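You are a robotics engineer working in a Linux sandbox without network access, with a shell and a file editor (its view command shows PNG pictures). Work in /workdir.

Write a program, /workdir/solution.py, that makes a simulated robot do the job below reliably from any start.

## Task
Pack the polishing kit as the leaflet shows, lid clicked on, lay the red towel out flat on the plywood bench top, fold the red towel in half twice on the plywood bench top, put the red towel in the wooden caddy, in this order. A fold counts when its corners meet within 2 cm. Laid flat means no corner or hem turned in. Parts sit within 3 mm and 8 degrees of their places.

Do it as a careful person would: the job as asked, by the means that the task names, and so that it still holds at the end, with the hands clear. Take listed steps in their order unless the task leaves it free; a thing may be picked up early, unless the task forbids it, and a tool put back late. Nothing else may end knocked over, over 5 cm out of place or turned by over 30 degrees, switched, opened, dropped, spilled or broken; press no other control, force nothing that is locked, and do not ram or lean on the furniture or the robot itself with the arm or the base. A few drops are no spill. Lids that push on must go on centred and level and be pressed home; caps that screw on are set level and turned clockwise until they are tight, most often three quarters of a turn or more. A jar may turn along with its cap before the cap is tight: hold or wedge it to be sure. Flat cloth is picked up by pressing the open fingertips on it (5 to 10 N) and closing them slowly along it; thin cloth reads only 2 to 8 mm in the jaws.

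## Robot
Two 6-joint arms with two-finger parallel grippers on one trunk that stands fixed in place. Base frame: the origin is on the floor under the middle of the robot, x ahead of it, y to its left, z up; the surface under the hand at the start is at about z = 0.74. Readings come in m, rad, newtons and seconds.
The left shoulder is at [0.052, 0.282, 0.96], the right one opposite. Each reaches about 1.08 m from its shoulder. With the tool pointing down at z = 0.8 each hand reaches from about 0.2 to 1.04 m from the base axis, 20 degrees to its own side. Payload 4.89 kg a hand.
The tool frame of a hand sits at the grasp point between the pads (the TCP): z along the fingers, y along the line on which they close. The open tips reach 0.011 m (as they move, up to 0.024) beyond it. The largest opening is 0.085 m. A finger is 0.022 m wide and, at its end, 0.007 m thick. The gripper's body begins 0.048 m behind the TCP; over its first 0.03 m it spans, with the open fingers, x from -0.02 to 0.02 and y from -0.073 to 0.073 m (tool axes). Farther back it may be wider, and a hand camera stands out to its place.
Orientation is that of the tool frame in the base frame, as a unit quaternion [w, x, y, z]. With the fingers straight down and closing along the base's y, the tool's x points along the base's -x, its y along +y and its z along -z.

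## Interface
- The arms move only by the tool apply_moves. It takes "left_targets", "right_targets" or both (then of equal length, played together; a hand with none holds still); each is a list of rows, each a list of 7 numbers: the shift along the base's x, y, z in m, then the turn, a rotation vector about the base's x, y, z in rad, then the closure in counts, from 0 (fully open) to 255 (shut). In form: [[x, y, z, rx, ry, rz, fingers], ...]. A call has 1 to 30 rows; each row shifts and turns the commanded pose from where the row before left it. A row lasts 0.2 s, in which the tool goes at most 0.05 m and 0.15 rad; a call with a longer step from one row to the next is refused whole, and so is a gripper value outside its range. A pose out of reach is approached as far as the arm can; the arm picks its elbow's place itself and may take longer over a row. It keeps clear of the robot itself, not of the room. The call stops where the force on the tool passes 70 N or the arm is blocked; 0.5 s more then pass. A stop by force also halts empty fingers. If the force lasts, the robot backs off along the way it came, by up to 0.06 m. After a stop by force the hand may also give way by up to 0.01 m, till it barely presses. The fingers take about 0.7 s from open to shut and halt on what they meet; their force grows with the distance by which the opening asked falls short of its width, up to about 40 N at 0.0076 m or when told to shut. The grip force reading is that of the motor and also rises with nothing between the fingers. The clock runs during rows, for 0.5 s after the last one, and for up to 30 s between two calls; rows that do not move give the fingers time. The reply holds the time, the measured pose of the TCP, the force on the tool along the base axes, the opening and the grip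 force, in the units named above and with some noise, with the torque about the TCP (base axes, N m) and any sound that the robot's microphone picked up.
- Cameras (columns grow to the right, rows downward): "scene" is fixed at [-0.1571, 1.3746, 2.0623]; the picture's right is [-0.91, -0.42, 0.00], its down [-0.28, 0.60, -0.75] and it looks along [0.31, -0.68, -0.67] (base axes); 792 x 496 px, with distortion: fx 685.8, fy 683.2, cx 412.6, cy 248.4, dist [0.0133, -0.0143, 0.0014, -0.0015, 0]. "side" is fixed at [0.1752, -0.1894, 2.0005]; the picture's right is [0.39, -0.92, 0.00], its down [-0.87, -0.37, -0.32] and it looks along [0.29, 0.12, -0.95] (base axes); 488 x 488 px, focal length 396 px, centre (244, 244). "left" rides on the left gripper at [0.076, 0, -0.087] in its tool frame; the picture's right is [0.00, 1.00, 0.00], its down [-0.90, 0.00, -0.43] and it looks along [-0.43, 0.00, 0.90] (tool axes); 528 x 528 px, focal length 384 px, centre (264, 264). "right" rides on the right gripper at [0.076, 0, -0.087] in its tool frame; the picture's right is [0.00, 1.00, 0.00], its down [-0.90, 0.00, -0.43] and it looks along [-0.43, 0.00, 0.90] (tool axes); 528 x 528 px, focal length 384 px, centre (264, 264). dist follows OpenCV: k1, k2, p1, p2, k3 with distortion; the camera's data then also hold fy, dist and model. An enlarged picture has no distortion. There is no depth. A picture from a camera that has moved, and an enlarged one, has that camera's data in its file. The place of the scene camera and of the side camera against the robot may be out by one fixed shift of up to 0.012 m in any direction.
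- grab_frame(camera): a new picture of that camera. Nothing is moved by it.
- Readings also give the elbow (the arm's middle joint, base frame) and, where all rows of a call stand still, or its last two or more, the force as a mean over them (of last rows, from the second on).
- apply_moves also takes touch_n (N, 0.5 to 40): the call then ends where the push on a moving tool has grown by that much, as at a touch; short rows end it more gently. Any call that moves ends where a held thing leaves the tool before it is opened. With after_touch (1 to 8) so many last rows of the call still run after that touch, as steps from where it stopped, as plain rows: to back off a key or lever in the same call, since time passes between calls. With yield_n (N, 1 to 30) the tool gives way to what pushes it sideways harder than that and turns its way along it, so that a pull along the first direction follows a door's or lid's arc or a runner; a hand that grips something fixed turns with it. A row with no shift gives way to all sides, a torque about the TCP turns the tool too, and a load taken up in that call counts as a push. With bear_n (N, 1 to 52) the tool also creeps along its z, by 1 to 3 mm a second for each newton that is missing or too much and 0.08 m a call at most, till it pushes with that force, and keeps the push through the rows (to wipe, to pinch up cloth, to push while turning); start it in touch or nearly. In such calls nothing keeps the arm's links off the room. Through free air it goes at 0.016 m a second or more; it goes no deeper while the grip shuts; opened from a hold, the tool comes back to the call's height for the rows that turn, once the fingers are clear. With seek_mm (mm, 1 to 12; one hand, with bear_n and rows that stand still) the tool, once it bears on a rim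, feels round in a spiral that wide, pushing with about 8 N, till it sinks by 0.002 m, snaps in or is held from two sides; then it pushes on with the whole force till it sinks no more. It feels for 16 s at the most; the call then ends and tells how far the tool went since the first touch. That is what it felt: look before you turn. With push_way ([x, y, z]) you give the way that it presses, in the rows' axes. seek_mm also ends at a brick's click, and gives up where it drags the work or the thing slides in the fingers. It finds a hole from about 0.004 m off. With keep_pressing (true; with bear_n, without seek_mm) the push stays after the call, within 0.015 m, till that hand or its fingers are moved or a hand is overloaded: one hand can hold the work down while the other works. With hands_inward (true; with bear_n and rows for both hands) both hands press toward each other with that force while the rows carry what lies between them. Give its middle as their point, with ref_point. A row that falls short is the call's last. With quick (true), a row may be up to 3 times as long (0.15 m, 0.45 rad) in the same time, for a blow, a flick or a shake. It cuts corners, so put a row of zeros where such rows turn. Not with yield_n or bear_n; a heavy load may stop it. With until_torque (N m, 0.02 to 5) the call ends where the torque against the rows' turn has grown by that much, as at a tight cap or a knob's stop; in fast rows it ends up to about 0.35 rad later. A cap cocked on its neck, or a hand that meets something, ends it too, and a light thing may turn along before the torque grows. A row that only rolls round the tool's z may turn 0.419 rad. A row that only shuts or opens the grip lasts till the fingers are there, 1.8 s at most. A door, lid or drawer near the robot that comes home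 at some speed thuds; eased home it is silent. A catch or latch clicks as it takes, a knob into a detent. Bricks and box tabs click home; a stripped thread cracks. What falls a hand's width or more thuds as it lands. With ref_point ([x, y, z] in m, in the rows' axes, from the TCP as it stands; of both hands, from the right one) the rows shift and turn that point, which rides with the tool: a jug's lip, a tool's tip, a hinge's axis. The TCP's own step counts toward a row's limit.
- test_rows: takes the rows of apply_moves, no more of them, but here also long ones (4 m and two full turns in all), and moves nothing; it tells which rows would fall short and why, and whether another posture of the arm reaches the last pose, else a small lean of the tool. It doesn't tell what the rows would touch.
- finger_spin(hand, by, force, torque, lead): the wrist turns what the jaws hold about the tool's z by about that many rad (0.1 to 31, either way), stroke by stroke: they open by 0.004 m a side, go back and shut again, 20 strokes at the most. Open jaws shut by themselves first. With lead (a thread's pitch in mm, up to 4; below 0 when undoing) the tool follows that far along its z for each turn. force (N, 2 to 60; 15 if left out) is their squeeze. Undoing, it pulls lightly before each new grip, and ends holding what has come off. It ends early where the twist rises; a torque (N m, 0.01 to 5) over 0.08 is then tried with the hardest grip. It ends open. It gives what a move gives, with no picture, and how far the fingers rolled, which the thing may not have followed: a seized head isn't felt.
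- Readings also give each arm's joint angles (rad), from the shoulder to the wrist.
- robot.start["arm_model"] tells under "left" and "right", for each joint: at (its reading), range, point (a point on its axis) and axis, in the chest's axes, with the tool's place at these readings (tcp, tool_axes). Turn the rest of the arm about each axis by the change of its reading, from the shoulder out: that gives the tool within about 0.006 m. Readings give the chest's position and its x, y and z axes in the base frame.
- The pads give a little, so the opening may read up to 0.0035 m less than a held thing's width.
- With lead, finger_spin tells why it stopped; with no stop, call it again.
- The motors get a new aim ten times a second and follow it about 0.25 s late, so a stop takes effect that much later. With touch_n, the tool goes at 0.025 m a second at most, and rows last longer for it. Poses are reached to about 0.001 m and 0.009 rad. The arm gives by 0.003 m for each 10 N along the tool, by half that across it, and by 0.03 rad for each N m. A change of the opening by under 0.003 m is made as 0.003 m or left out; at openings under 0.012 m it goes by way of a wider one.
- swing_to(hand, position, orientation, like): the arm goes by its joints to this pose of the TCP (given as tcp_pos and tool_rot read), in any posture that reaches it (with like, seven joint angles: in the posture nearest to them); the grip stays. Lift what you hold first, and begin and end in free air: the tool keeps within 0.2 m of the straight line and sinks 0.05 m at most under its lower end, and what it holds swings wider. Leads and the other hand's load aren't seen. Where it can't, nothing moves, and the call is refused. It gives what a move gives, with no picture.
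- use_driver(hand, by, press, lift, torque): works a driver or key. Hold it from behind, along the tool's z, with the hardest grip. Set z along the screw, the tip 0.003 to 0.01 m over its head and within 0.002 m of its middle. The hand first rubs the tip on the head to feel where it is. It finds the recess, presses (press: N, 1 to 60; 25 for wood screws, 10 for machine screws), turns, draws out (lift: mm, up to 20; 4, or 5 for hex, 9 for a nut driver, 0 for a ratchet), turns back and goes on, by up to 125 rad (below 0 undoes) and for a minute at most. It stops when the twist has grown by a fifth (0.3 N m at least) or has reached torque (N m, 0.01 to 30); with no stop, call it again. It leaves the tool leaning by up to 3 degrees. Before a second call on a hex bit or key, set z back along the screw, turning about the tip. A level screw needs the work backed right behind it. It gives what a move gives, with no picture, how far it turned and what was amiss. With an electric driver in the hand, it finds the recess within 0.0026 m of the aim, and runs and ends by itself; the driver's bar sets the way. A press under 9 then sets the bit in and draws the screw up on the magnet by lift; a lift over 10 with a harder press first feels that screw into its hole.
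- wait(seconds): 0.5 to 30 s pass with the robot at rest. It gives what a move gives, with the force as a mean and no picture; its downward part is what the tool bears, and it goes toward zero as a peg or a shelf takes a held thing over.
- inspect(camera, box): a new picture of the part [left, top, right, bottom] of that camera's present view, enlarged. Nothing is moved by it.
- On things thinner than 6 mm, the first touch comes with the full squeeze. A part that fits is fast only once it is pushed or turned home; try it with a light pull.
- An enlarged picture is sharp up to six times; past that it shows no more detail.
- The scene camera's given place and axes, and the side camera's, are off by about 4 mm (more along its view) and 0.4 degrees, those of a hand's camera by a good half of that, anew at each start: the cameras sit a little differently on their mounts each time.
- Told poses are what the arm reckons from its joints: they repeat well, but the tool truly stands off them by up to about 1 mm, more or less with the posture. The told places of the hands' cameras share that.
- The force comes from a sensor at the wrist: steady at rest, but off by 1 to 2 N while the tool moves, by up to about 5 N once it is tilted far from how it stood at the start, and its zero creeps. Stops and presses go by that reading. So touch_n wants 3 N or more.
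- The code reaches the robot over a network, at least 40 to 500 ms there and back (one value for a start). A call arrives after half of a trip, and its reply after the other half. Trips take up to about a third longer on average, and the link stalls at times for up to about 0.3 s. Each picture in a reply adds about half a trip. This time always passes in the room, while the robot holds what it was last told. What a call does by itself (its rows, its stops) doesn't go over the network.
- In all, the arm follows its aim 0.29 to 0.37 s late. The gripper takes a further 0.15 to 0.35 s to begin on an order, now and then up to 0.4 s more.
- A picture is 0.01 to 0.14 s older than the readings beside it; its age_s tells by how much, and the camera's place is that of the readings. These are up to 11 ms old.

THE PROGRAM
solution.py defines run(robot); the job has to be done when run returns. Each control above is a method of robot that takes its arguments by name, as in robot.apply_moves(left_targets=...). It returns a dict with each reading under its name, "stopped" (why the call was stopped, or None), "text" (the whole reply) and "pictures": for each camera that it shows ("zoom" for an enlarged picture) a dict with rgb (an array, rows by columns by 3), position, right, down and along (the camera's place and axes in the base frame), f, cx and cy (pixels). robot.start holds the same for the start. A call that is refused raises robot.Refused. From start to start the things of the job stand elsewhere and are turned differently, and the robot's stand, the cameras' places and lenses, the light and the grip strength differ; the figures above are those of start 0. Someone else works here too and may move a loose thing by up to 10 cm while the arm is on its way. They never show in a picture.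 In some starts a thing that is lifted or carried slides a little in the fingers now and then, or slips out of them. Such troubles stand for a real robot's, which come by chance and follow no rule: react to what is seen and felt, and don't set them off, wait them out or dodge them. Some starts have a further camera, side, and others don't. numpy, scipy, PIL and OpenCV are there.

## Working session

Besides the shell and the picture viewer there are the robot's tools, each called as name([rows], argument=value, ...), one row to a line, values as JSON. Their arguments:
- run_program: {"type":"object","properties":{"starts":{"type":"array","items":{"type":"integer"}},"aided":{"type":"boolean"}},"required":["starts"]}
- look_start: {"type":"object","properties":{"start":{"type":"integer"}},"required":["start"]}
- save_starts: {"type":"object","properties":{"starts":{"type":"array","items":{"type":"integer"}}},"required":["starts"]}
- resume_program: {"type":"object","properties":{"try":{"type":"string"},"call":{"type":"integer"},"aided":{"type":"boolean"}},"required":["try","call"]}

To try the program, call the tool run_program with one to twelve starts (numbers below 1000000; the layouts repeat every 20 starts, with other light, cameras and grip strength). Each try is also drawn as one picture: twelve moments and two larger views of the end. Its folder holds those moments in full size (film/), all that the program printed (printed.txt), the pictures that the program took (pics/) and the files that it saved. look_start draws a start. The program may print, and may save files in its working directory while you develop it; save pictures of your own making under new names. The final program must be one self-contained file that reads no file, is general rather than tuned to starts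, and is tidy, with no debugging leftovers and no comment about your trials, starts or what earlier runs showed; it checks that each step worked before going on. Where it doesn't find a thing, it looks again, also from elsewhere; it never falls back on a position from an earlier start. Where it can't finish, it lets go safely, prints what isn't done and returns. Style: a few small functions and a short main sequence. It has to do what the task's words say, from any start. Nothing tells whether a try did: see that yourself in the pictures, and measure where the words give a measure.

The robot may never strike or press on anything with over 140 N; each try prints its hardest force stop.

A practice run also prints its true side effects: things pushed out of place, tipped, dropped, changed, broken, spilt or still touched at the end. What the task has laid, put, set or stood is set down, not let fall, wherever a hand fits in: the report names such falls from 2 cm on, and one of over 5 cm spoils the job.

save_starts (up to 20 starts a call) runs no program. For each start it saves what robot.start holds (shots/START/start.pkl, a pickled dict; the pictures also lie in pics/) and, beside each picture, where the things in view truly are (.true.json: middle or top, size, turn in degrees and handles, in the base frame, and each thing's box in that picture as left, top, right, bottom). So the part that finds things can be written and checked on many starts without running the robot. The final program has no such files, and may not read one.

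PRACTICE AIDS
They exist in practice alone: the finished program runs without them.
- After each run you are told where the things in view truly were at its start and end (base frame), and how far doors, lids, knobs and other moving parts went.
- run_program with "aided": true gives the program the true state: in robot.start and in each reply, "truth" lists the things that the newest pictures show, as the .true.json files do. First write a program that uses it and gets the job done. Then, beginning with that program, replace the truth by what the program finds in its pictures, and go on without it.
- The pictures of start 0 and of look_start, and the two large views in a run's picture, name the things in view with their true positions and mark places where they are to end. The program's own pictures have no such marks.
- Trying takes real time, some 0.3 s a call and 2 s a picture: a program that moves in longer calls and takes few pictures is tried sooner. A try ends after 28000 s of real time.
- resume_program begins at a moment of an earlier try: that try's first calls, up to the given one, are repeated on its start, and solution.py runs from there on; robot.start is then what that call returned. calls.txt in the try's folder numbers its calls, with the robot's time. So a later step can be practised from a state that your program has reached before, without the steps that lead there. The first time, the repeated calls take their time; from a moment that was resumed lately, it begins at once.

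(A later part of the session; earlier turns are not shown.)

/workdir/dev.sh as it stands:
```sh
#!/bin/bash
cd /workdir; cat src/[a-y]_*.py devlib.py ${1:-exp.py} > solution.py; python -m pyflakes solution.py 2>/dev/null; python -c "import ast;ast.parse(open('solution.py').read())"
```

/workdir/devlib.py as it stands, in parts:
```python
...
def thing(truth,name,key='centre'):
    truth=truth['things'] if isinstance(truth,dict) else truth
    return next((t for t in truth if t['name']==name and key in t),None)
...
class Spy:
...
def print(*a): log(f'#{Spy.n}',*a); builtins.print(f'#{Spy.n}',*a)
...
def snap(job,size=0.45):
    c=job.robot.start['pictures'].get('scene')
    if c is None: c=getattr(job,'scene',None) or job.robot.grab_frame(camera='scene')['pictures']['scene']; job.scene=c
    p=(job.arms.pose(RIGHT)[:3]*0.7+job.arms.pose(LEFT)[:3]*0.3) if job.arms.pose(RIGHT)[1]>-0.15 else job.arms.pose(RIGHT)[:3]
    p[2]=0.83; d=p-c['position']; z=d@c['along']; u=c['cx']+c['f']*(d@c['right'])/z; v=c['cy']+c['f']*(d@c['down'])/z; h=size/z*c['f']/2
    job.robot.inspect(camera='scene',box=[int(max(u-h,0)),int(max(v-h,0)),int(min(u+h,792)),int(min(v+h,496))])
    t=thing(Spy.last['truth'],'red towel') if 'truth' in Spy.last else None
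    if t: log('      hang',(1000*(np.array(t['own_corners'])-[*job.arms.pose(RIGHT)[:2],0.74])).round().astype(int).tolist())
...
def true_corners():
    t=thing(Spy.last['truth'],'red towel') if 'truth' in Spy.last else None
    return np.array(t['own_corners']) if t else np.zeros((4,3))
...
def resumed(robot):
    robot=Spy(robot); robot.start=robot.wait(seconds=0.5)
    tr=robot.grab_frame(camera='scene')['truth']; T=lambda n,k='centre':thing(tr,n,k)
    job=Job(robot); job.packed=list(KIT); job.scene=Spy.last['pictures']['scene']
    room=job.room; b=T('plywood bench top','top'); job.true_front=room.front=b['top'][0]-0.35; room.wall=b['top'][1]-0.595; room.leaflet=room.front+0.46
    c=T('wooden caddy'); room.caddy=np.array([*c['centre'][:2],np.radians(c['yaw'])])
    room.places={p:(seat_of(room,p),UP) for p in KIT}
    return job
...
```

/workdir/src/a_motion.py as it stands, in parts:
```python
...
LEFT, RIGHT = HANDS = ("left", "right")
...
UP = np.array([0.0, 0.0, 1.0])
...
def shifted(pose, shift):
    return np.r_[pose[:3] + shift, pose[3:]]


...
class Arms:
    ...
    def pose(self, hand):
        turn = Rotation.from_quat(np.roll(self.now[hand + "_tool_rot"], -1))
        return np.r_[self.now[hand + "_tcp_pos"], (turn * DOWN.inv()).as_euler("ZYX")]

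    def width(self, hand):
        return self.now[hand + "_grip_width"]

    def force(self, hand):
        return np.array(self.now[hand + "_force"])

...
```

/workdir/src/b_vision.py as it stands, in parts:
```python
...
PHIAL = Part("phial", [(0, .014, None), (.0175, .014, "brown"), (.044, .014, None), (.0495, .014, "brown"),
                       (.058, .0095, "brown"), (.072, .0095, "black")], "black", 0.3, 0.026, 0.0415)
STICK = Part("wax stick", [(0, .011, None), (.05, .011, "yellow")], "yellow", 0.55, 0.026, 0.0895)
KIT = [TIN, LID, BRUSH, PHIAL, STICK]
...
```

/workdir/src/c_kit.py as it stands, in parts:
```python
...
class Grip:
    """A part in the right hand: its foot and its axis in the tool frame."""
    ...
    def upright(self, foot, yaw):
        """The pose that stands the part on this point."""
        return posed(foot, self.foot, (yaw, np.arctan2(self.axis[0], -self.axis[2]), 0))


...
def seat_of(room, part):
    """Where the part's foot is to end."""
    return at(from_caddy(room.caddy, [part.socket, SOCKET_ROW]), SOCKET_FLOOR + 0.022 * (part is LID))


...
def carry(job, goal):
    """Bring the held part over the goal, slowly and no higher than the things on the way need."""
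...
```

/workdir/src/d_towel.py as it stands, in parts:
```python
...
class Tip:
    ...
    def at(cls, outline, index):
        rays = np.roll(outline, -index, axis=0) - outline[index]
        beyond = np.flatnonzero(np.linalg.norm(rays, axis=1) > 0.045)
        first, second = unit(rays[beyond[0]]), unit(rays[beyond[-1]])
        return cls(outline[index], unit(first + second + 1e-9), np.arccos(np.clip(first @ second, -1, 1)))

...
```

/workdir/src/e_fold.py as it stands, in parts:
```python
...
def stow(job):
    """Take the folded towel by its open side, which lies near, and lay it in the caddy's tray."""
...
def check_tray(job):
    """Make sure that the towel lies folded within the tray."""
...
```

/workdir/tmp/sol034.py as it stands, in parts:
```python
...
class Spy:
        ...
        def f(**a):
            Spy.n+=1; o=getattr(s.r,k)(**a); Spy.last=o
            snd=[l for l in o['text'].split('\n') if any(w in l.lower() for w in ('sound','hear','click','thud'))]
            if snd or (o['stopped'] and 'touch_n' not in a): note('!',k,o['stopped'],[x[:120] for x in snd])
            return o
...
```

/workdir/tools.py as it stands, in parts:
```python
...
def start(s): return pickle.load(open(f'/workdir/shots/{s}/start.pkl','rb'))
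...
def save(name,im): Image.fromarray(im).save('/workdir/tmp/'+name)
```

View /workdir/runs/054_start60/film.png

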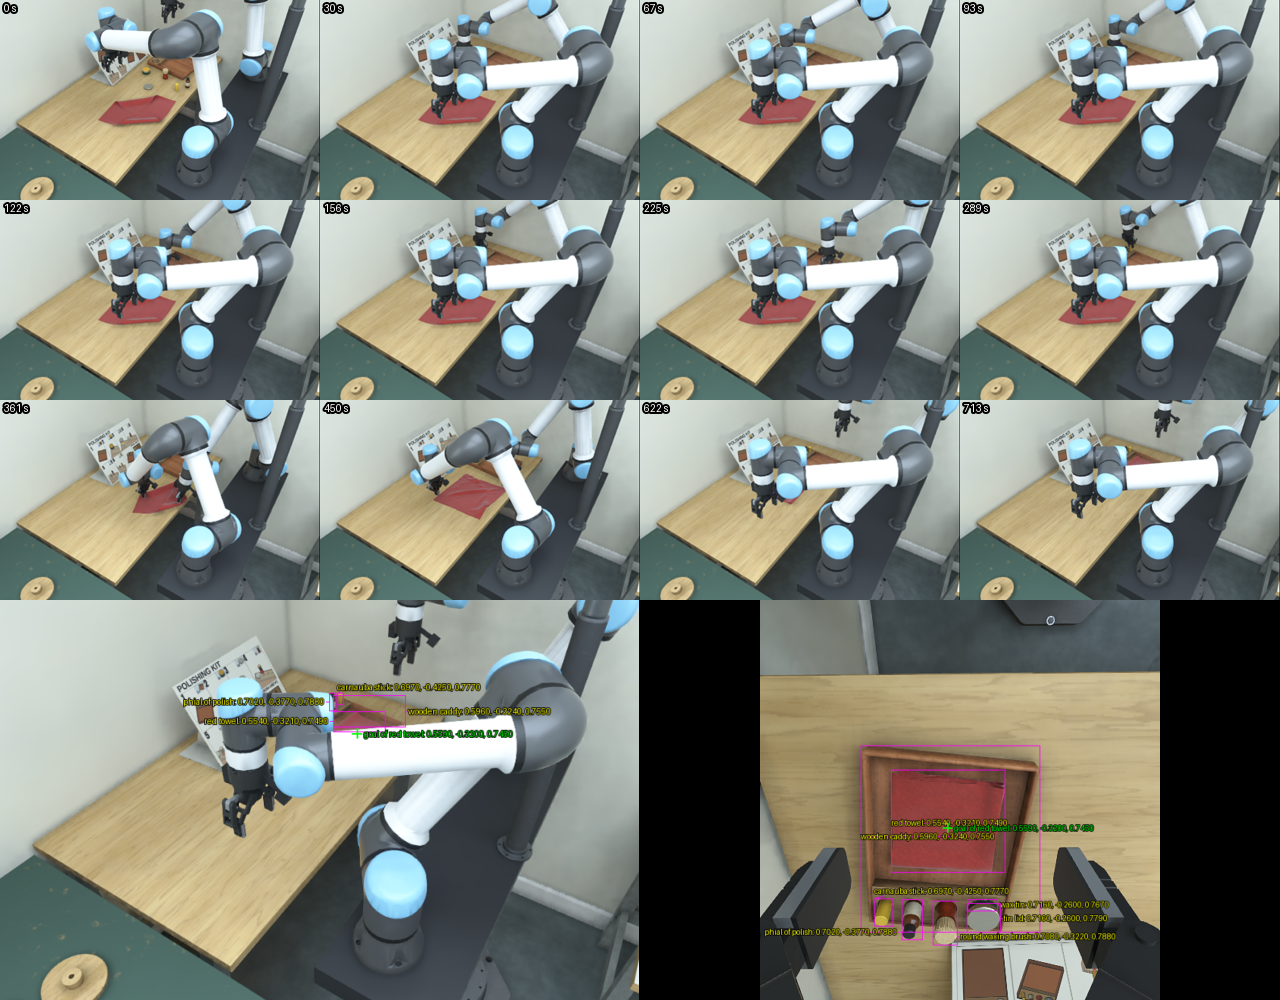

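```bash
cd /workdir && cat pick.py; ls runs/054_start60/pics | tail -30 | tr '\n' ' '; ls runs/054_start60; tail -60 runs/054_start60/calls.txt | tr '\n' ';'
```

```text
import sys,glob
from PIL import Image,ImageDraw
# usage: pick.py cols size run:num[:crop] ...
cols,sz=int(sys.argv[1]),int(sys.argv[2]); it=sys.argv[3:]
W=Image.new('RGB',(cols*sz,sz*((len(it)+cols-1)//cols)))
for i,s in enumerate(it):
    r,n,*c=s.split(':'); f=[f for f in sorted(glob.glob(f'/workdir/runs/{r.replace("_","_start")}/pics/{n}*.png'))][0]
    im=Image.open(f).convert('RGB')
    if c: im=im.crop((84,0,444,360))
    im=im.resize((sz,int(sz*im.size[1]/im.size[0])),Image.LANCZOS); ImageDraw.Draw(im).text((3,3),s,fill=(0,255,255)); W.paste(im,((i%cols)*sz,(i//cols)*sz))
W.save('/workdir/tmp/sheet.png')
236_left.json 236_left.png 251_left.json 251_left.png 261_left.json 261_left.png 271_left.json 271_left.png 274_right.json 274_right.png 281_right.json 281_right.png 289_right.json 289_right.png 314_right.json 314_right.png 322_right.json 322_right.png 329_right.json 329_right.png 355_right.json 355_right.png 363_right.json 363_right.png 371_right.json 371_right.png 373_right.json 373_right.png 392_right.json 392_right.png calls.txt
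film
film.png
pics
printed.txt
solution.py
286 585.2 s test_rows;287 585.3 s test_rows;288 585.4 s test_rows;289 585.5 s test_rows;290 585.5 s test_rows;291 585.6 s test_rows;292 585.7 s test_rows;293 585.8 s test_rows;294 588.9 s apply_moves;295 592.8 s apply_moves;296 596.7 s apply_moves;297 598.4 s apply_moves;298 599.8 s apply_moves;299 600.9 s apply_moves;300 602.6 s apply_moves;301 609.4 s apply_moves;302 612.1 s apply_moves;303 614.0 s apply_moves;304 615.5 s apply_moves;305 617.2 s apply_moves;306 618.3 s apply_moves;307 622.5 s apply_moves;308 626.0 s apply_moves;309 626.0 s grab_frame;310 630.4 s apply_moves;311 631.8 s apply_moves;312 633.7 s apply_moves;313 640.4 s apply_moves;314 643.7 s apply_moves;315 645.0 s apply_moves;316 649.5 s apply_moves;317 649.6 s grab_frame;318 652.2 s apply_moves;319 653.5 s apply_moves;320 655.4 s apply_moves;321 659.3 s apply_moves;322 660.6 s apply_moves;323 663.4 s apply_moves;324 663.4 s grab_frame;325 667.4 s apply_moves;326 667.4 s grab_frame;327 668.0 s test_rows;328 668.1 s test_rows;329 668.1 s test_rows;330 668.2 s test_rows;331 672.8 s apply_moves;332 677.6 s apply_moves;333 679.6 s apply_moves;334 680.9 s apply_moves;335 682.6 s apply_moves;336 684.4 s apply_moves;337 689.5 s apply_moves;338 696.2 s apply_moves;339 701.4 s apply_moves;340 702.7 s apply_moves;341 704.2 s apply_moves;342 705.9 s apply_moves;343 710.4 s apply_moves;344 710.5 s grab_frame;345 713.2 s apply_moves;
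```

```bash
cd /workdir && ls runs/054_start60/pics | grep png | tail -18 | tr '\n' ' '; python pick.py 4 400 054_60:236 054_60:251 054_60:261 054_60:271 054_60:274 054_60:281 054_60:289 054_60:314 054_60:322 054_60:355 054_60:371 054_60:392
```

```text
201_left.png 216_left.png 226_left.png 236_left.png 251_left.png 261_left.png 271_left.png 274_right.png 281_right.png 289_right.png 314_right.png 322_right.png 329_right.png 355_right.png 363_right.png 371_right.png 373_right.png 392_right.png 
```

View /workdir/tmp/sheet.png

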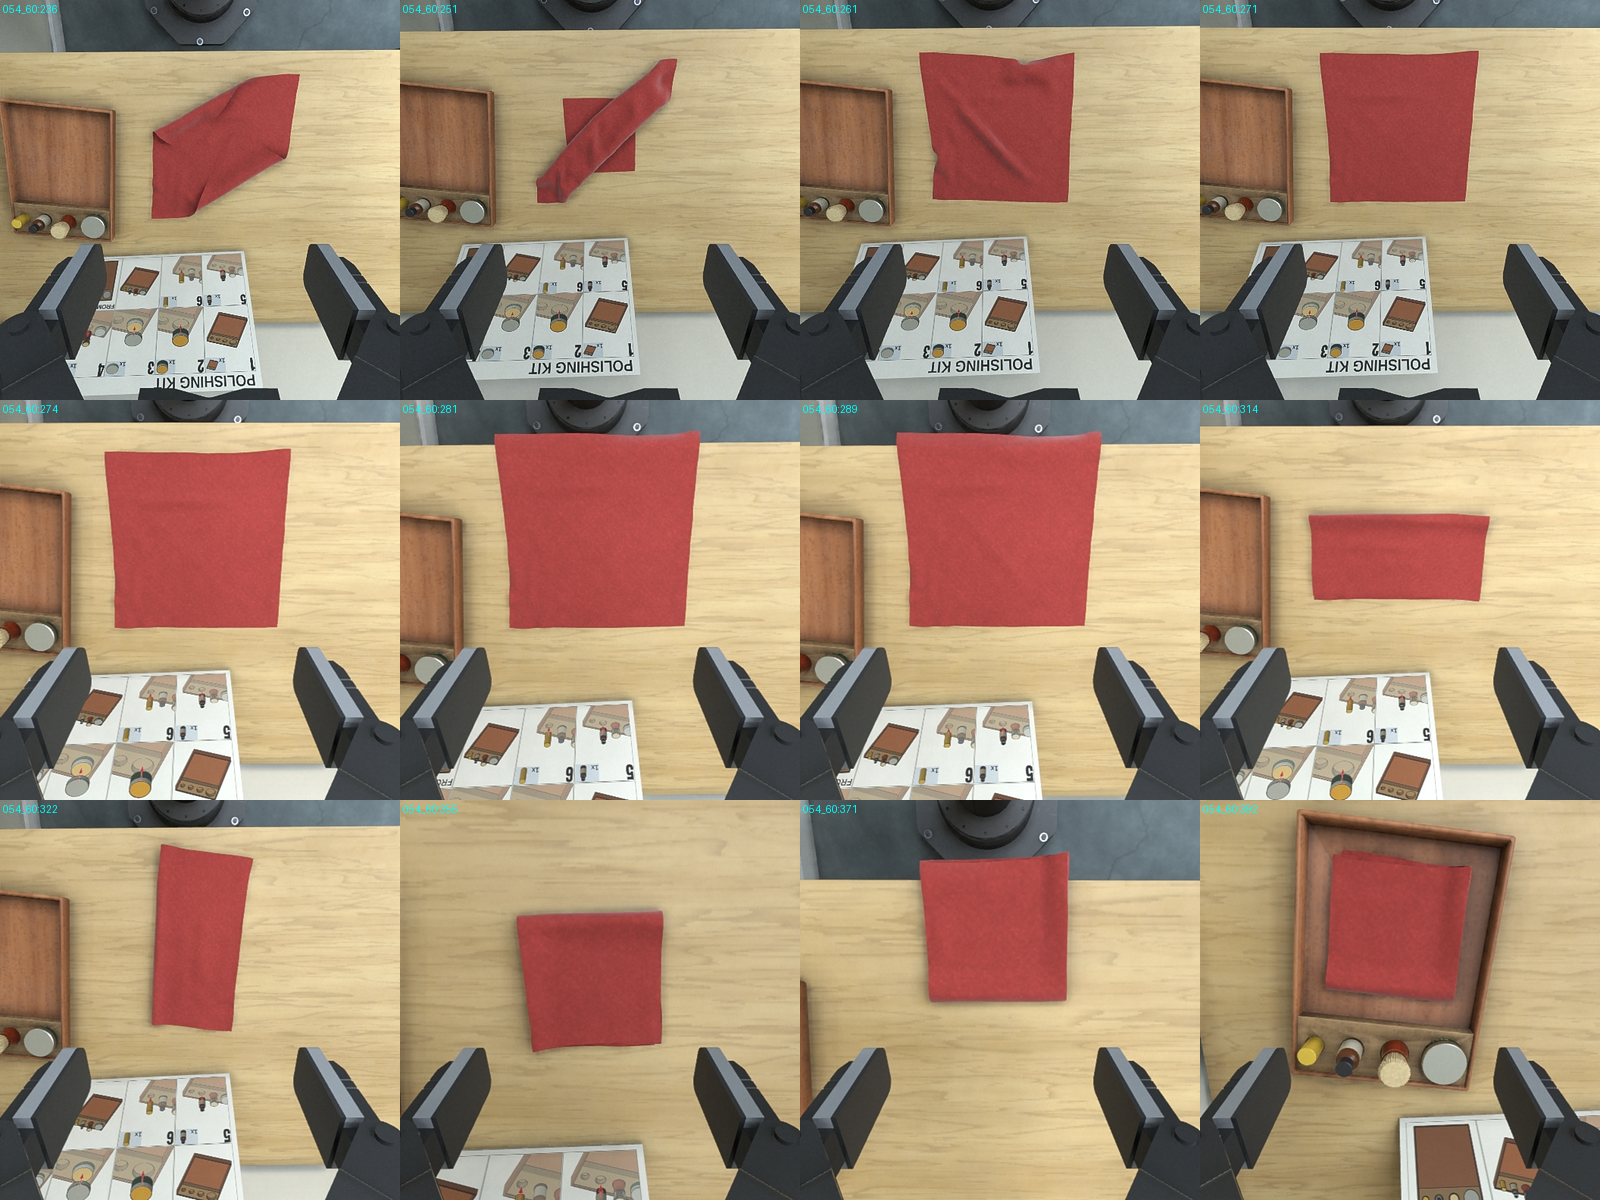

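```bash
cd /workdir && grep -n "grab_frame" runs/054_start60/calls.txt | tail -14 | tr '\n' ';'; cat > exp2.py <<'E'
def corners(job,tag):
    job.robot.grab_frame(camera='scene'); c=true_corners(); builtins.print(tag,(1000*(c-[*c[:,:2].mean(axis=0).round(3),0.74])).round().astype(int).tolist())
def run(robot):
    job=resumed(robot); corners(job,'now')
    go=job.arms.move
    def spy(*a,**k):
        r=go(*a,**k); corners(job,f'#{Spy.n} {job.arms.pose(RIGHT).round(2)} w{job.arms.width(RIGHT)*1000:.1f}'); return r
    job.arms.move=spy
    stow(job); check_tray(job)
E
./dev.sh exp2.py
```

```text
212:212 436.1 s grab_frame;221:221 457.2 s grab_frame;230:230 476.6 s grab_frame;233:233 484.5 s grab_frame;240:240 498.7 s grab_frame;247:247 511.2 s grab_frame;271:271 554.0 s grab_frame;278:278 570.8 s grab_frame;285:285 584.9 s grab_frame;309:309 626.0 s grab_frame;317:317 649.6 s grab_frame;324:324 663.4 s grab_frame;326:326 667.4 s grab_frame;344:344 710.5 s grab_frame;
```

resume_program(try="054_start60", call=324, aided=true)

```text
start 60: the program ran to its end; ended at 717 s after 46 calls; force stops 0; side effects: none; picture: runs/055_start60/film.png
truly, at the start (base frame, m): wooden caddy middle [0.595, -0.324, 0.755], turned -96.0 degrees; wax tin middle [0.707, -0.134, 0.755], turned -45.0 degrees; round waxing brush middle [0.563, -0.15, 0.776], turned -95.0 degrees; phial of polish middle [0.395, -0.145, 0.776], turned -18.0 degrees; carnauba stick middle [0.437, -0.082, 0.765], turned 133.0 degrees; tin lid middle [0.604, -0.01, 0.745], turned 83.0 degrees; red towel middle [0.523, 0.196, 0.744], its own corners [[0.484, 0.167, 0.742], [0.386, 0.011, 0.741], [0.522, 0.238, 0.742], [0.672, 0.373, 0.741]], 68% lying open; plywood bench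 top top [0.69, 0.015, 0.74], turned -90.0 degrees; wooden caddy top [0.559, -0.32, 0.745], turned -96.0 degrees; leaflet middle [0.907, -0.102, 0.873], turned -88.0 degrees
truly, at the end (base frame, m): wooden caddy middle [0.596, -0.324, 0.755], turned -96.0 degrees; wax tin middle [0.716, -0.26, 0.767], turned -45.0 degrees; round waxing brush middle [0.708, -0.322, 0.788], turned 155.0 degrees; phial of polish middle [0.702, -0.377, 0.788], turned 55.0 degrees; carnauba stick middle [0.697, -0.425, 0.777], turned -146.0 degrees; tin lid middle [0.716, -0.26, 0.779], turned 83.0 degrees; red towel middle [0.553, -0.321, 0.749], its own corners [[0.462, -0.382, 0.748], [0.464, -0.392, 0.746], [0.472, -0.391, 0.751], [0.468, -0.393, 0.748]], 26% lying open; plywood bench top top [0.69, 0.015, 0.74], turned -90.0 degrees; wooden caddy top [0.559, -0.32, 0.745], turned -96.0 degrees; leaflet middle [0.907, -0.102, 0.873], turned -88.0 degrees
now [[-2, 6, -8], [-1, -3, -10], [4, -1, 4], [1, -3, -1]]
#4 [ 0.57  0.04  0.99 -0.01  0.2  -0.  ] w85.1 [[-2, 6, -8], [-1, -3, -10], [4, -1, 4], [1, -3, -1]]
#7 [ 0.48  0.04  1.04  0.    0.2  -0.  ] w85.1 [[-2, 6, -8], [-1, -3, -10], [4, -1, 4], [1, -3, -1]]
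#11 [ 0.49 -0.3   1.2  -0.   -0.05 -0.  ] w85.1 [[-2, 6, -8], [-1, -3, -10], [4, -1, 4], [1, -3, -1]]
#18 [ 0.38  0.02  0.82 -1.57 -0.   -0.  ] w85.1 [[-2, 6, -8], [-1, -3, -10], [4, -1, 4], [1, -3, -1]]
#20 [ 0.36  0.02  0.74 -1.57 -0.    0.81] w85.1 [[-2, 6, -8], [-1, -3, -10], [4, -1, 4], [1, -3, -1]]
#22 [ 0.34  0.02  0.76 -1.57  0.01  0.8 ] w60.5 [[-4, 6, -2], [-3, -3, -4], [5, -1, 6], [0, -3, 1]]
#24 [ 0.33  0.02  0.77 -1.57 -0.    0.8 ] w30.4 [[-3, 6, 12], [-3, -2, 4], [5, -1, 12], [0, -2, 9]]
#26 [ 0.32  0.02  0.77 -1.57  0.    0.8 ] w12.4 [[-3, 6, 13], [-3, -3, 5], [6, -2, 12], [1, -3, 10]]
#28 [ 0.32  0.02  0.76 -1.57  0.01  0.81] w4.4 [[-3, 6, 13], [-5, -3, 6], [7, -1, 21], [0, -3, 14]]
#31 [ 0.46  0.02  1.01 -1.57 -0.01 -0.  ] w3.9 [[-2, 6, 270], [-7, -4, 267], [10, 1, 265], [0, -3, 268]]
#34 [ 0.66 -0.35  0.95 -1.67  0.   -0.  ] w3.9 [[-2, 7, 209], [-8, -2, 206], [8, 0, 203], [0, -3, 206]]
#37 [ 0.5  -0.33  0.78 -1.68  0.   -0.  ] w4.4 [[-4, 6, 39], [-10, -3, 34], [14, 0, 39], [-2, -2, 39]]
#40 [ 0.49 -0.33  0.8  -1.67  0.   -0.  ] w40.5 [[-4, 8, 8], [-2, -2, 6], [6, -1, 11], [2, -3, 8]]
#42 [ 0.48 -0.33  0.84 -1.67  0.   -0.  ] w40.5 [[-4, 8, 8], [-2, -2, 6], [6, -1, 11], [2, -3, 8]]
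#44 [ 0.61 -0.32  1.02 -0.    0.2  -0.  ] w85.1 [[-4, 8, 8], [-2, -2, 6], [6, -1, 11], [2, -3, 8]]
```

```bash
cd /workdir && cat > exp2.py <<'E'
def corners(job,tag):
    job.robot.grab_frame(camera='scene'); c=true_corners(); builtins.print(tag,(1000*(c-[*job.arms.pose(RIGHT)[:2],0.74])).round().astype(int).tolist(),job.arms.pose(RIGHT).round(3),round(job.arms.width(RIGHT)*1000,1))
def run(robot):
    job=resumed(robot); corners(job,'now'); job.robot.grab_frame(camera='right'); snap(job,0.3)
E
./dev.sh exp2.py
```

```text
(no output)
```

resume_program(try="054_start60", call=337, aided=true)

```text
start 60: the program ran to its end; ended at 691 s after 5 calls; force stops 0; side effects: shop towel is still touched; picture: runs/056_start60/film.png
truly, at the start (base frame, m): wooden caddy middle [0.595, -0.324, 0.755], turned -96.0 degrees; wax tin middle [0.707, -0.134, 0.755], turned -45.0 degrees; round waxing brush middle [0.563, -0.15, 0.776], turned -95.0 degrees; phial of polish middle [0.395, -0.145, 0.776], turned -18.0 degrees; carnauba stick middle [0.437, -0.082, 0.765], turned 133.0 degrees; tin lid middle [0.604, -0.01, 0.745], turned 83.0 degrees; red towel middle [0.523, 0.196, 0.744], its own corners [[0.484, 0.167, 0.742], [0.386, 0.011, 0.741], [0.522, 0.238, 0.742], [0.672, 0.373, 0.741]], 68% lying open; plywood bench top top [0.69, 0.015, 0.74], turned -90.0 degrees; wooden caddy top [0.559, -0.32, 0.745], turned -96.0 degrees; leaflet middle [0.907, -0.102, 0.873], turned -88.0 degrees
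truly, at the end (base frame, m): wooden caddy middle [0.596, -0.324, 0.755], turned -96.0 degrees; wax tin middle [0.716, -0.26, 0.767], turned -45.0 degrees; round waxing brush middle [0.708, -0.322, 0.788], turned 155.0 degrees; phial of polish middle [0.702, -0.377, 0.788], turned 55.0 degrees; carnauba stick middle [0.697, -0.425, 0.777], turned -146.0 degrees; tin lid middle [0.716, -0.26, 0.779], turned 83.0 degrees; red towel middle [0.45, 0.031, 0.926], its own corners [[0.447, -0.037, 1.007], [0.404, -0.013, 0.993], [0.463, -0.043, 1.002], [0.452, -0.046, 1.005]], 9% lying open; plywood bench top top [0.69, 0.015, 0.74], turned -90.0 degrees
now [[-8, -57, 267], [-48, -37, 254], [9, -63, 262], [-2, -66, 265]] [ 0.454  0.02   1.014 -1.568  0.001 -0.004] 3.9
```

```bash
cd /workdir && ls runs/056_start60/pics | grep png | tr '\n' ' '; f=($(ls runs/056_start60/pics/*.png | tail -2)); python - <<P
from PIL import Image
a=[Image.open(x).convert('RGB').resize((600,600)) for x in "${f[@]}".split()]
W=Image.new('RGB',(1200,600)); [W.paste(x,(600*i,0)) for i,x in enumerate(a)]; W.save('tmp/sheet.png')
P
```

```text
389_scene.png 390_scene.png 391_right.png 392_zoom.png 
```

View /workdir/tmp/sheet.png

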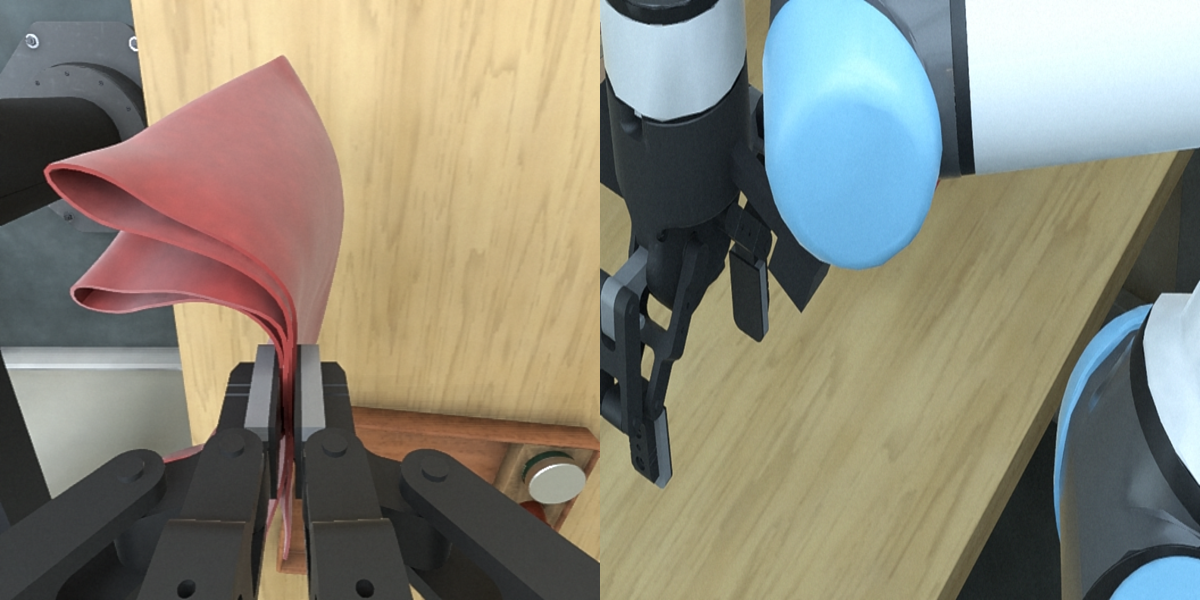

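```bash
cd /workdir; ls runs/054_start62/pics | grep png | tail -36 | tr '\n' ' '; echo; ls runs/054_start61/pics | grep png | tr '\n' ' '
```

```text
183_left.png 193_left.png 203_left.png 213_left.png 223_left.png 233_left.png 243_left.png 257_left.png 267_left.png 277_left.png 287_left.png 296_left.png 306_left.png 316_left.png 325_left.png 335_left.png 345_left.png 354_left.png 364_left.png 367_right.png 374_right.png 376_right.png 400_right.png 408_right.png 415_right.png 434_right.png 436_right.png 443_right.png 462_right.png 464_right.png 472_right.png 494_right.png 503_right.png 510_right.png 512_right.png 531_right.png 
000_left.png 000_right.png 000_scene.png 000_side.png 002_right.png 005_right.png 008_right.png 011_right.png 013_right.png 016_right.png 018_right.png 021_right.png 026_right.png 028_right.png 031_right.png 034_right.png 039_right.png 044_right.png 058_right.png 060_right.png 063_right.png 067_right.png 072_right.png 089_right.png 091_right.png 094_right.png 097_right.png 102_right.png 118_right.png 121_right.png 123_right.png 126_right.png 131_right.png 141_right.png 143_right.png 145_right.png 151_right.png 160_right.png 162_right.png 165_right.png 171_right.png 180_right.png 183_right.png 185_right.png 191_right.png 200_right.png 203_right.png 205_right.png 211_right.png 220_right.png 222_right.png 224_right.png 231_right.png 240_right.png 242_right.png 244_right.png 247_right.png 256_right.png 258_right.png 260_right.png 267_right.png 275_right.png 278_right.png 280_right.png 283_right.png 292_right.png 294_right.png 296_right.png 301_right.png 310_right.png 312_right.png 314_right.png 319_right.png 328_right.png 330_right.png 332_right.png 336_right.png 345_right.png 347_right.png 349_right.png 353_right.png 362_right.png 364_right.png 366_right.png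 372_right.png 381_right.png 383_right.png 385_right.png 389_right.png 398_right.png 400_right.png 402_right.png 408_right.png 417_right.png 419_right.png 421_right.png 426_right.png 435_right.png 437_right.png 439_right.png 443_right.png 451_right.png 453_right.png 455_right.png 459_right.png 467_right.png 469_right.png 471_right.png 474_right.png 483_right.png 485_right.png 487_right.png 490_right.png 498_right.png 500_right.png 503_right.png 506_right.png 514_right.png 516_right.png 518_right.png 524_right.png 533_right.png 535_right.png 537_right.png 540_right.png 548_right.png 550_right.png 553_right.png 556_right.png 564_right.png 566_right.png 568_right.png 572_right.png 
```

```bash
cd /workdir && python pick.py 4 400 054_61:039 054_61:102 054_61:118 054_61:121 054_61:131 054_61:141 054_61:143 054_61:145 054_61:151 054_61:160 054_61:165 054_61:171
```

```text
(no output)
```

View /workdir/tmp/sheet.png

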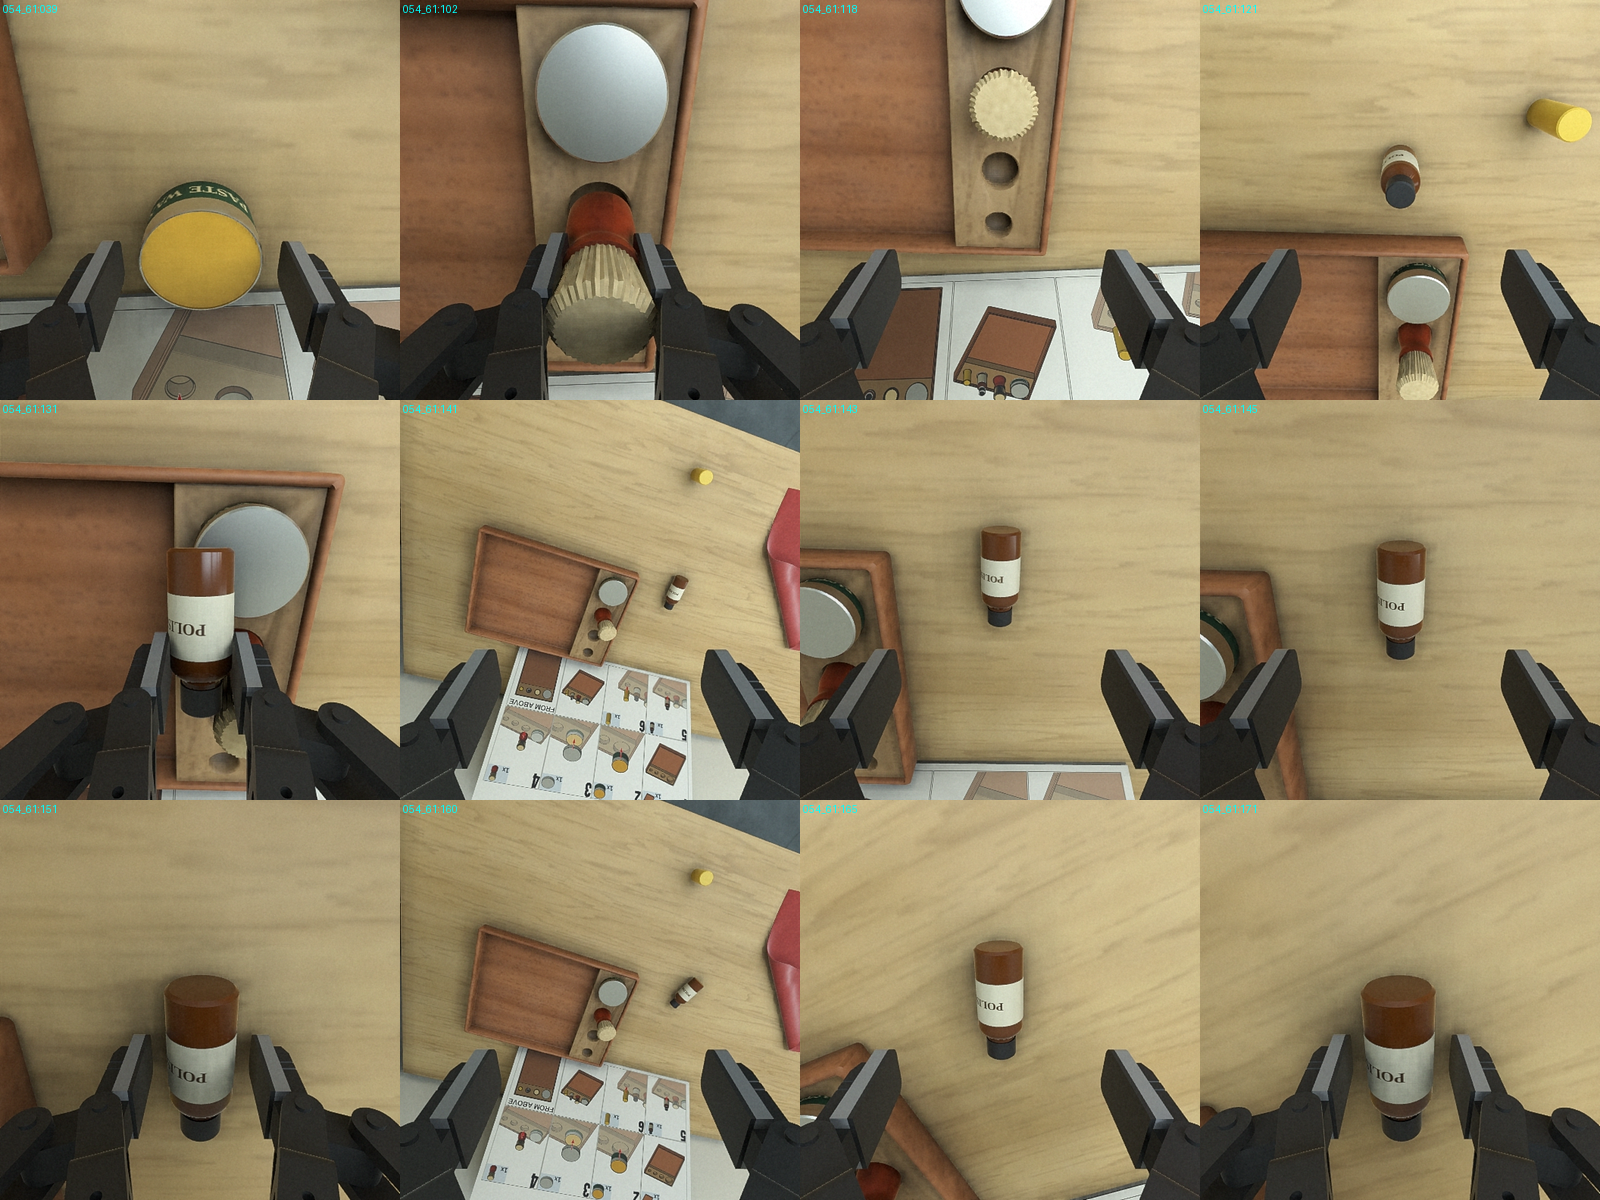

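```bash
cd /workdir && grep -n "grab_frame" runs/054_start61/calls.txt | sed -n 18,28p | cut -d: -f2 | tr '\n' ';'; ls runs/054_start61/pics | grep png | sed -n 22,32p | tr '\n' ' '; sed -n 108,130p runs/054_start61/calls.txt | tr '\n' ';'
```

```text
51 102.2 s grab_frame;55 109.4 s grab_frame;69 136.2 s grab_frame;71 139.4 s grab_frame;73 142.0 s grab_frame;76 147.3 s grab_frame;80 156.3 s grab_frame;93 182.9 s grab_frame;95 186.2 s grab_frame;97 188.6 s grab_frame;100 194.7 s grab_frame;067_right.png 072_right.png 089_right.png 091_right.png 094_right.png 097_right.png 102_right.png 118_right.png 121_right.png 123_right.png 126_right.png 108 214.3 s apply_moves;109 216.2 s apply_moves;110 217.2 s apply_moves;111 221.7 s apply_moves;112 221.9 s grab_frame;113 226.7 s apply_moves;114 226.9 s grab_frame;115 229.2 s apply_moves;116 229.3 s grab_frame;117 231.9 s apply_moves;118 235.2 s apply_moves;119 236.4 s apply_moves;120 237.7 s apply_moves;121 237.8 s grab_frame;122 240.6 s apply_moves;123 242.4 s apply_moves;124 244.9 s apply_moves;125 246.9 s apply_moves;126 249.4 s apply_moves;127 251.3 s apply_moves;128 255.9 s apply_moves;129 256.1 s grab_frame;130 261.0 s apply_moves;
```

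```bash
cd /workdir && sed -n 98,110p runs/054_start61/calls.txt | tr '\n' ';'; cat > exp2.py <<'E'
def run(robot):
    job=resumed(robot); arms=job.arms; job.packed=KIT[:3]
    def st(tag):
        tr=job.robot.grab_frame(camera='side')['truth'] if 'side' in robot.start['pictures'] or 1 else None
        builtins.print(tag,arms.pose(RIGHT).round(3),[ (n[:5],(thing(tr,n) or {}).get('centre')) for n in ('wooden caddy','phial of polish','round waxing brush')],arms.force(RIGHT).round(1))
    st('now'); arms.asked[RIGHT]=0.012
    p=arms.pose(RIGHT); arms.go(RIGHT,shifted(p,0.1*UP)); st('up')
    for k in range(1,6):
        arms.go(RIGHT,shifted(p,[0.047*k,0.003*k,0.1])); st(k)
E
./dev.sh exp2.py
```

```text
98 191.3 s apply_moves;99 194.5 s apply_moves;100 194.7 s grab_frame;101 196.8 s apply_moves;102 198.7 s apply_moves;103 204.2 s apply_moves;104 204.4 s grab_frame;105 208.6 s apply_moves;106 210.6 s apply_moves;107 212.5 s apply_moves;108 214.3 s apply_moves;109 216.2 s apply_moves;110 217.2 s apply_moves;
```

resume_program(try="054_start61", call=102, aided=true)

```text
start 61: the program ran to its end; ended at 210 s after 15 calls; force stops 0; side effects: none; picture: runs/057_start61/film.png
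truly, at the start (base frame, m): wooden caddy middle [0.749, -0.358, 0.755], turned -2.0 degrees; wax tin middle [0.777, -0.127, 0.755], turned -88.0 degrees; round waxing brush middle [0.739, -0.043, 0.776], turned 24.0 degrees; phial of polish middle [0.561, -0.261, 0.776], turned -47.0 degrees; carnauba stick middle [0.521, -0.15, 0.765], turned 50.0 degrees; tin lid middle [0.668, -0.132, 0.745], turned -139.0 degrees; red towel middle [0.634, 0.195, 0.744], its own corners [[0.594, 0.167, 0.742], [0.493, 0.013, 0.741], [0.634, 0.237, 0.742], [0.787, 0.369, 0.741]], 68% lying open; plywood bench top top [0.79, -0.035, 0.74], turned -90.0 degrees; wooden caddy top [0.748, -0.395, 0.745], turned -2.0 degrees; leaflet middle [1.002, -0.187, 0.873], turned -87.0 degrees
truly, at the end (base frame, m): wooden caddy middle [0.749, -0.358, 0.755], turned -2.0 degrees; wax tin middle [0.676, -0.244, 0.767], turned -83.0 degrees; round waxing brush middle [0.738, -0.245, 0.788], turned 24.0 degrees; phial of polish middle [0.57, -0.207, 0.754], turned -13.0 degrees; carnauba stick middle [0.521, -0.15, 0.765], turned 50.0 degrees; tin lid middle [0.676, -0.244, 0.779], turned 164.0 degrees; red towel middle [0.634, 0.195, 0.744], its own corners [[0.594, 0.167, 0.742], [0.493, 0.013, 0.741], [0.634, 0.237, 0.742], [0.787, 0.369, 0.741]], 68% lying open; plywood bench top top [0.79, -0.035, 0.74], turned -90.0 degrees; wooden caddy top [0.748, -0.395, 0.745], turned -2.0 degrees; leaflet middle [1.002, -0.187, 0.873], turned -87.0 degrees
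now [ 0.562 -0.26   0.791  0.     0.     0.002] [('woode', [0.749, -0.358, 0.755]), ('phial', [0.561, -0.26, 0.776]), ('round', [0.738, -0.245, 0.788])] [ 0.9 -0.1  0.8]
up [ 0.561 -0.26   0.889 -0.    -0.004  0.006] [('woode', [0.749, -0.358, 0.755]), ('phial', [0.571, -0.204, 0.756]), ('round', [0.738, -0.245, 0.788])] [ 0.5  0.  -0.3]
1 [ 0.609 -0.257  0.891 -0.    -0.002  0.006] [('woode', [0.749, -0.358, 0.755]), ('phial', [0.57, -0.207, 0.754]), ('round', [0.738, -0.245, 0.788])] [0.5 0.1 0.5]
2 [ 0.655 -0.254  0.89  -0.     0.002 -0.002] [('woode', [0.749, -0.358, 0.755]), ('phial', [0.57, -0.207, 0.754]), ('round', [0.738, -0.245, 0.788])] [-0.2 -0.7  0.4]
3 [ 0.703 -0.251  0.891 -0.     0.002 -0.002] [('woode', [0.749, -0.358, 0.755]), ('phial', [0.57, -0.207, 0.754]), ('round', [0.738, -0.245, 0.788])] [ 0.6 -0.7 -0.1]
4 [ 0.75  -0.248  0.891  0.002 -0.002  0.006] [('woode', [0.749, -0.358, 0.755]), ('phial', [0.57, -0.207, 0.754]), ('round', [0.738, -0.245, 0.788])] [0.3 0.2 0.2]
5 [ 0.796 -0.245  0.891  0.002 -0.002  0.006] [('woode', [0.749, -0.358, 0.755]), ('phial', [0.57, -0.207, 0.754]), ('round', [0.738, -0.245, 0.788])] [ 0.2 -0.3  0.3]
```

```bash
cd /workdir && cat > exp2.py <<'E'
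def run(robot):
    job=resumed(robot); arms=job.arms; job.packed=KIT[:3]; room=job.room
    def st(tag):
        tr=job.robot.grab_frame(camera='side')['truth']
        builtins.print(tag,arms.pose(RIGHT)[:3].round(3),[ (thing(tr,n) or {}).get('centre') for n in ('wooden caddy','phial of polish')],(thing(tr,'phial of polish') or {}).get('foot_top_z'),arms.force(RIGHT).round(1))
    arms.asked[RIGHT]=0.012
    room.places.pop(PHIAL); room.places[STICK]=(np.array([0.521,-0.15,0.74]),UP)
    job.grip=Grip.at(PHIAL,(np.array([0.561,-0.2605,0.74]),UP),arms.pose(RIGHT))
    go=arms.go
    def slow(hand,*w,**o):
        for k in range(0,len(w),2): r=go(hand,*w[k:k+2],step=0.024); st(f'{k} {r}')
        return True
    arms.go=slow
    carry(job,shifted(job.grip.upright(seat_of(room,PHIAL),0),0.023*UP))
E
./dev.sh exp2.py
```

```text
(no output)
```

resume_program(try="054_start61", call=102, aided=true)

```text
start 61: the program ran to its end; ended at 216 s after 22 calls; force stops 0; side effects: kit polish is still touched; picture: runs/058_start61/film.png
truly, at the start (base frame, m): wooden caddy middle [0.749, -0.358, 0.755], turned -2.0 degrees; wax tin middle [0.777, -0.127, 0.755], turned -88.0 degrees; round waxing brush middle [0.739, -0.043, 0.776], turned 24.0 degrees; phial of polish middle [0.561, -0.261, 0.776], turned -47.0 degrees; carnauba stick middle [0.521, -0.15, 0.765], turned 50.0 degrees; tin lid middle [0.668, -0.132, 0.745], turned -139.0 degrees; red towel middle [0.634, 0.195, 0.744], its own corners [[0.594, 0.167, 0.742], [0.493, 0.013, 0.741], [0.634, 0.237, 0.742], [0.787, 0.369, 0.741]], 68% lying open; plywood bench top top [0.79, -0.035, 0.74], turned -90.0 degrees; wooden caddy top [0.748, -0.395, 0.745], turned -2.0 degrees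; leaflet middle [1.002, -0.187, 0.873], turned -87.0 degrees
truly, at the end (base frame, m): wooden caddy middle [0.772, -0.415, 0.755], turned -8.0 degrees; wax tin middle [0.712, -0.293, 0.767], turned -89.0 degrees; round waxing brush middle [0.773, -0.302, 0.788], turned 18.0 degrees; phial of polish middle [0.795, -0.248, 0.799], turned -45.0 degrees; carnauba stick middle [0.521, -0.15, 0.765], turned 50.0 degrees; tin lid middle [0.712, -0.293, 0.779], turned 157.0 degrees; red towel middle [0.634, 0.195, 0.744], its own corners [[0.594, 0.167, 0.742], [0.493, 0.013, 0.741], [0.634, 0.237, 0.742], [0.787, 0.369, 0.741]], 68% lying open; plywood bench top top [0.79, -0.035, 0.74], turned -90.0 degrees; leaflet middle [1.002, -0.187, 0.873], turned -87.0 degrees
0 True [ 0.575 -0.256  0.804] [[0.749, -0.358, 0.755], [0.574, -0.256, 0.789]] [0.753, 0.825] [ 0.4 -0.4 -1. ]
2 True [ 0.602 -0.238  0.829] [[0.749, -0.358, 0.755], [0.601, -0.238, 0.802]] [0.766, 0.838] [-0.2 -0.5 -0.7]
4 True [ 0.628 -0.214  0.829] [[0.752, -0.357, 0.755], [0.627, -0.213, 0.801]] [0.765, 0.838] [-2.4 -1.5  0.4]
6 True [ 0.654 -0.186  0.829] [[0.767, -0.357, 0.755], [0.654, -0.186, 0.802]] [0.765, 0.838] [-1.4 -0.2 -0.9]
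8 True [ 0.681 -0.163  0.817] [[0.768, -0.357, 0.755], [0.68, -0.163, 0.789]] [0.753, 0.826] [ 0.1 -0.8 -0.5]
10 True [ 0.706 -0.152  0.803] [[0.768, -0.357, 0.755], [0.705, -0.153, 0.776]] [0.74, 0.812] [-6.9 -3.  18.8]
12 True [ 0.736 -0.161  0.808] [[0.768, -0.357, 0.755], [0.735, -0.161, 0.781]] [0.745, 0.818] [ 0.4 -0.3 -0.4]
14 True [ 0.764 -0.194  0.829] [[0.769, -0.364, 0.755], [0.763, -0.193, 0.802]] [0.765, 0.838] [-0.5  2.2  0.1]
16 True [ 0.795 -0.248  0.829] [[0.772, -0.415, 0.755], [0.794, -0.248, 0.802]] [0.765, 0.838] [ 1.   2.6 -0.4]
18 True [ 0.796 -0.248  0.826] [[0.772, -0.415, 0.755], [0.795, -0.248, 0.799]] [0.763, 0.835] [1.2 2.3 0.9]
```

```bash
cd /workdir && python pick.py 6 266 $(for n in 183 193 203 213 223 233 243 257 267 277 287 296 306 316 325 335 345 354 364 367 374 376 400 408 415 434 436 443 462 464 472 494 503 510 512 531; do echo 054_62:$n:c; done)
```

```text
(no output)
```

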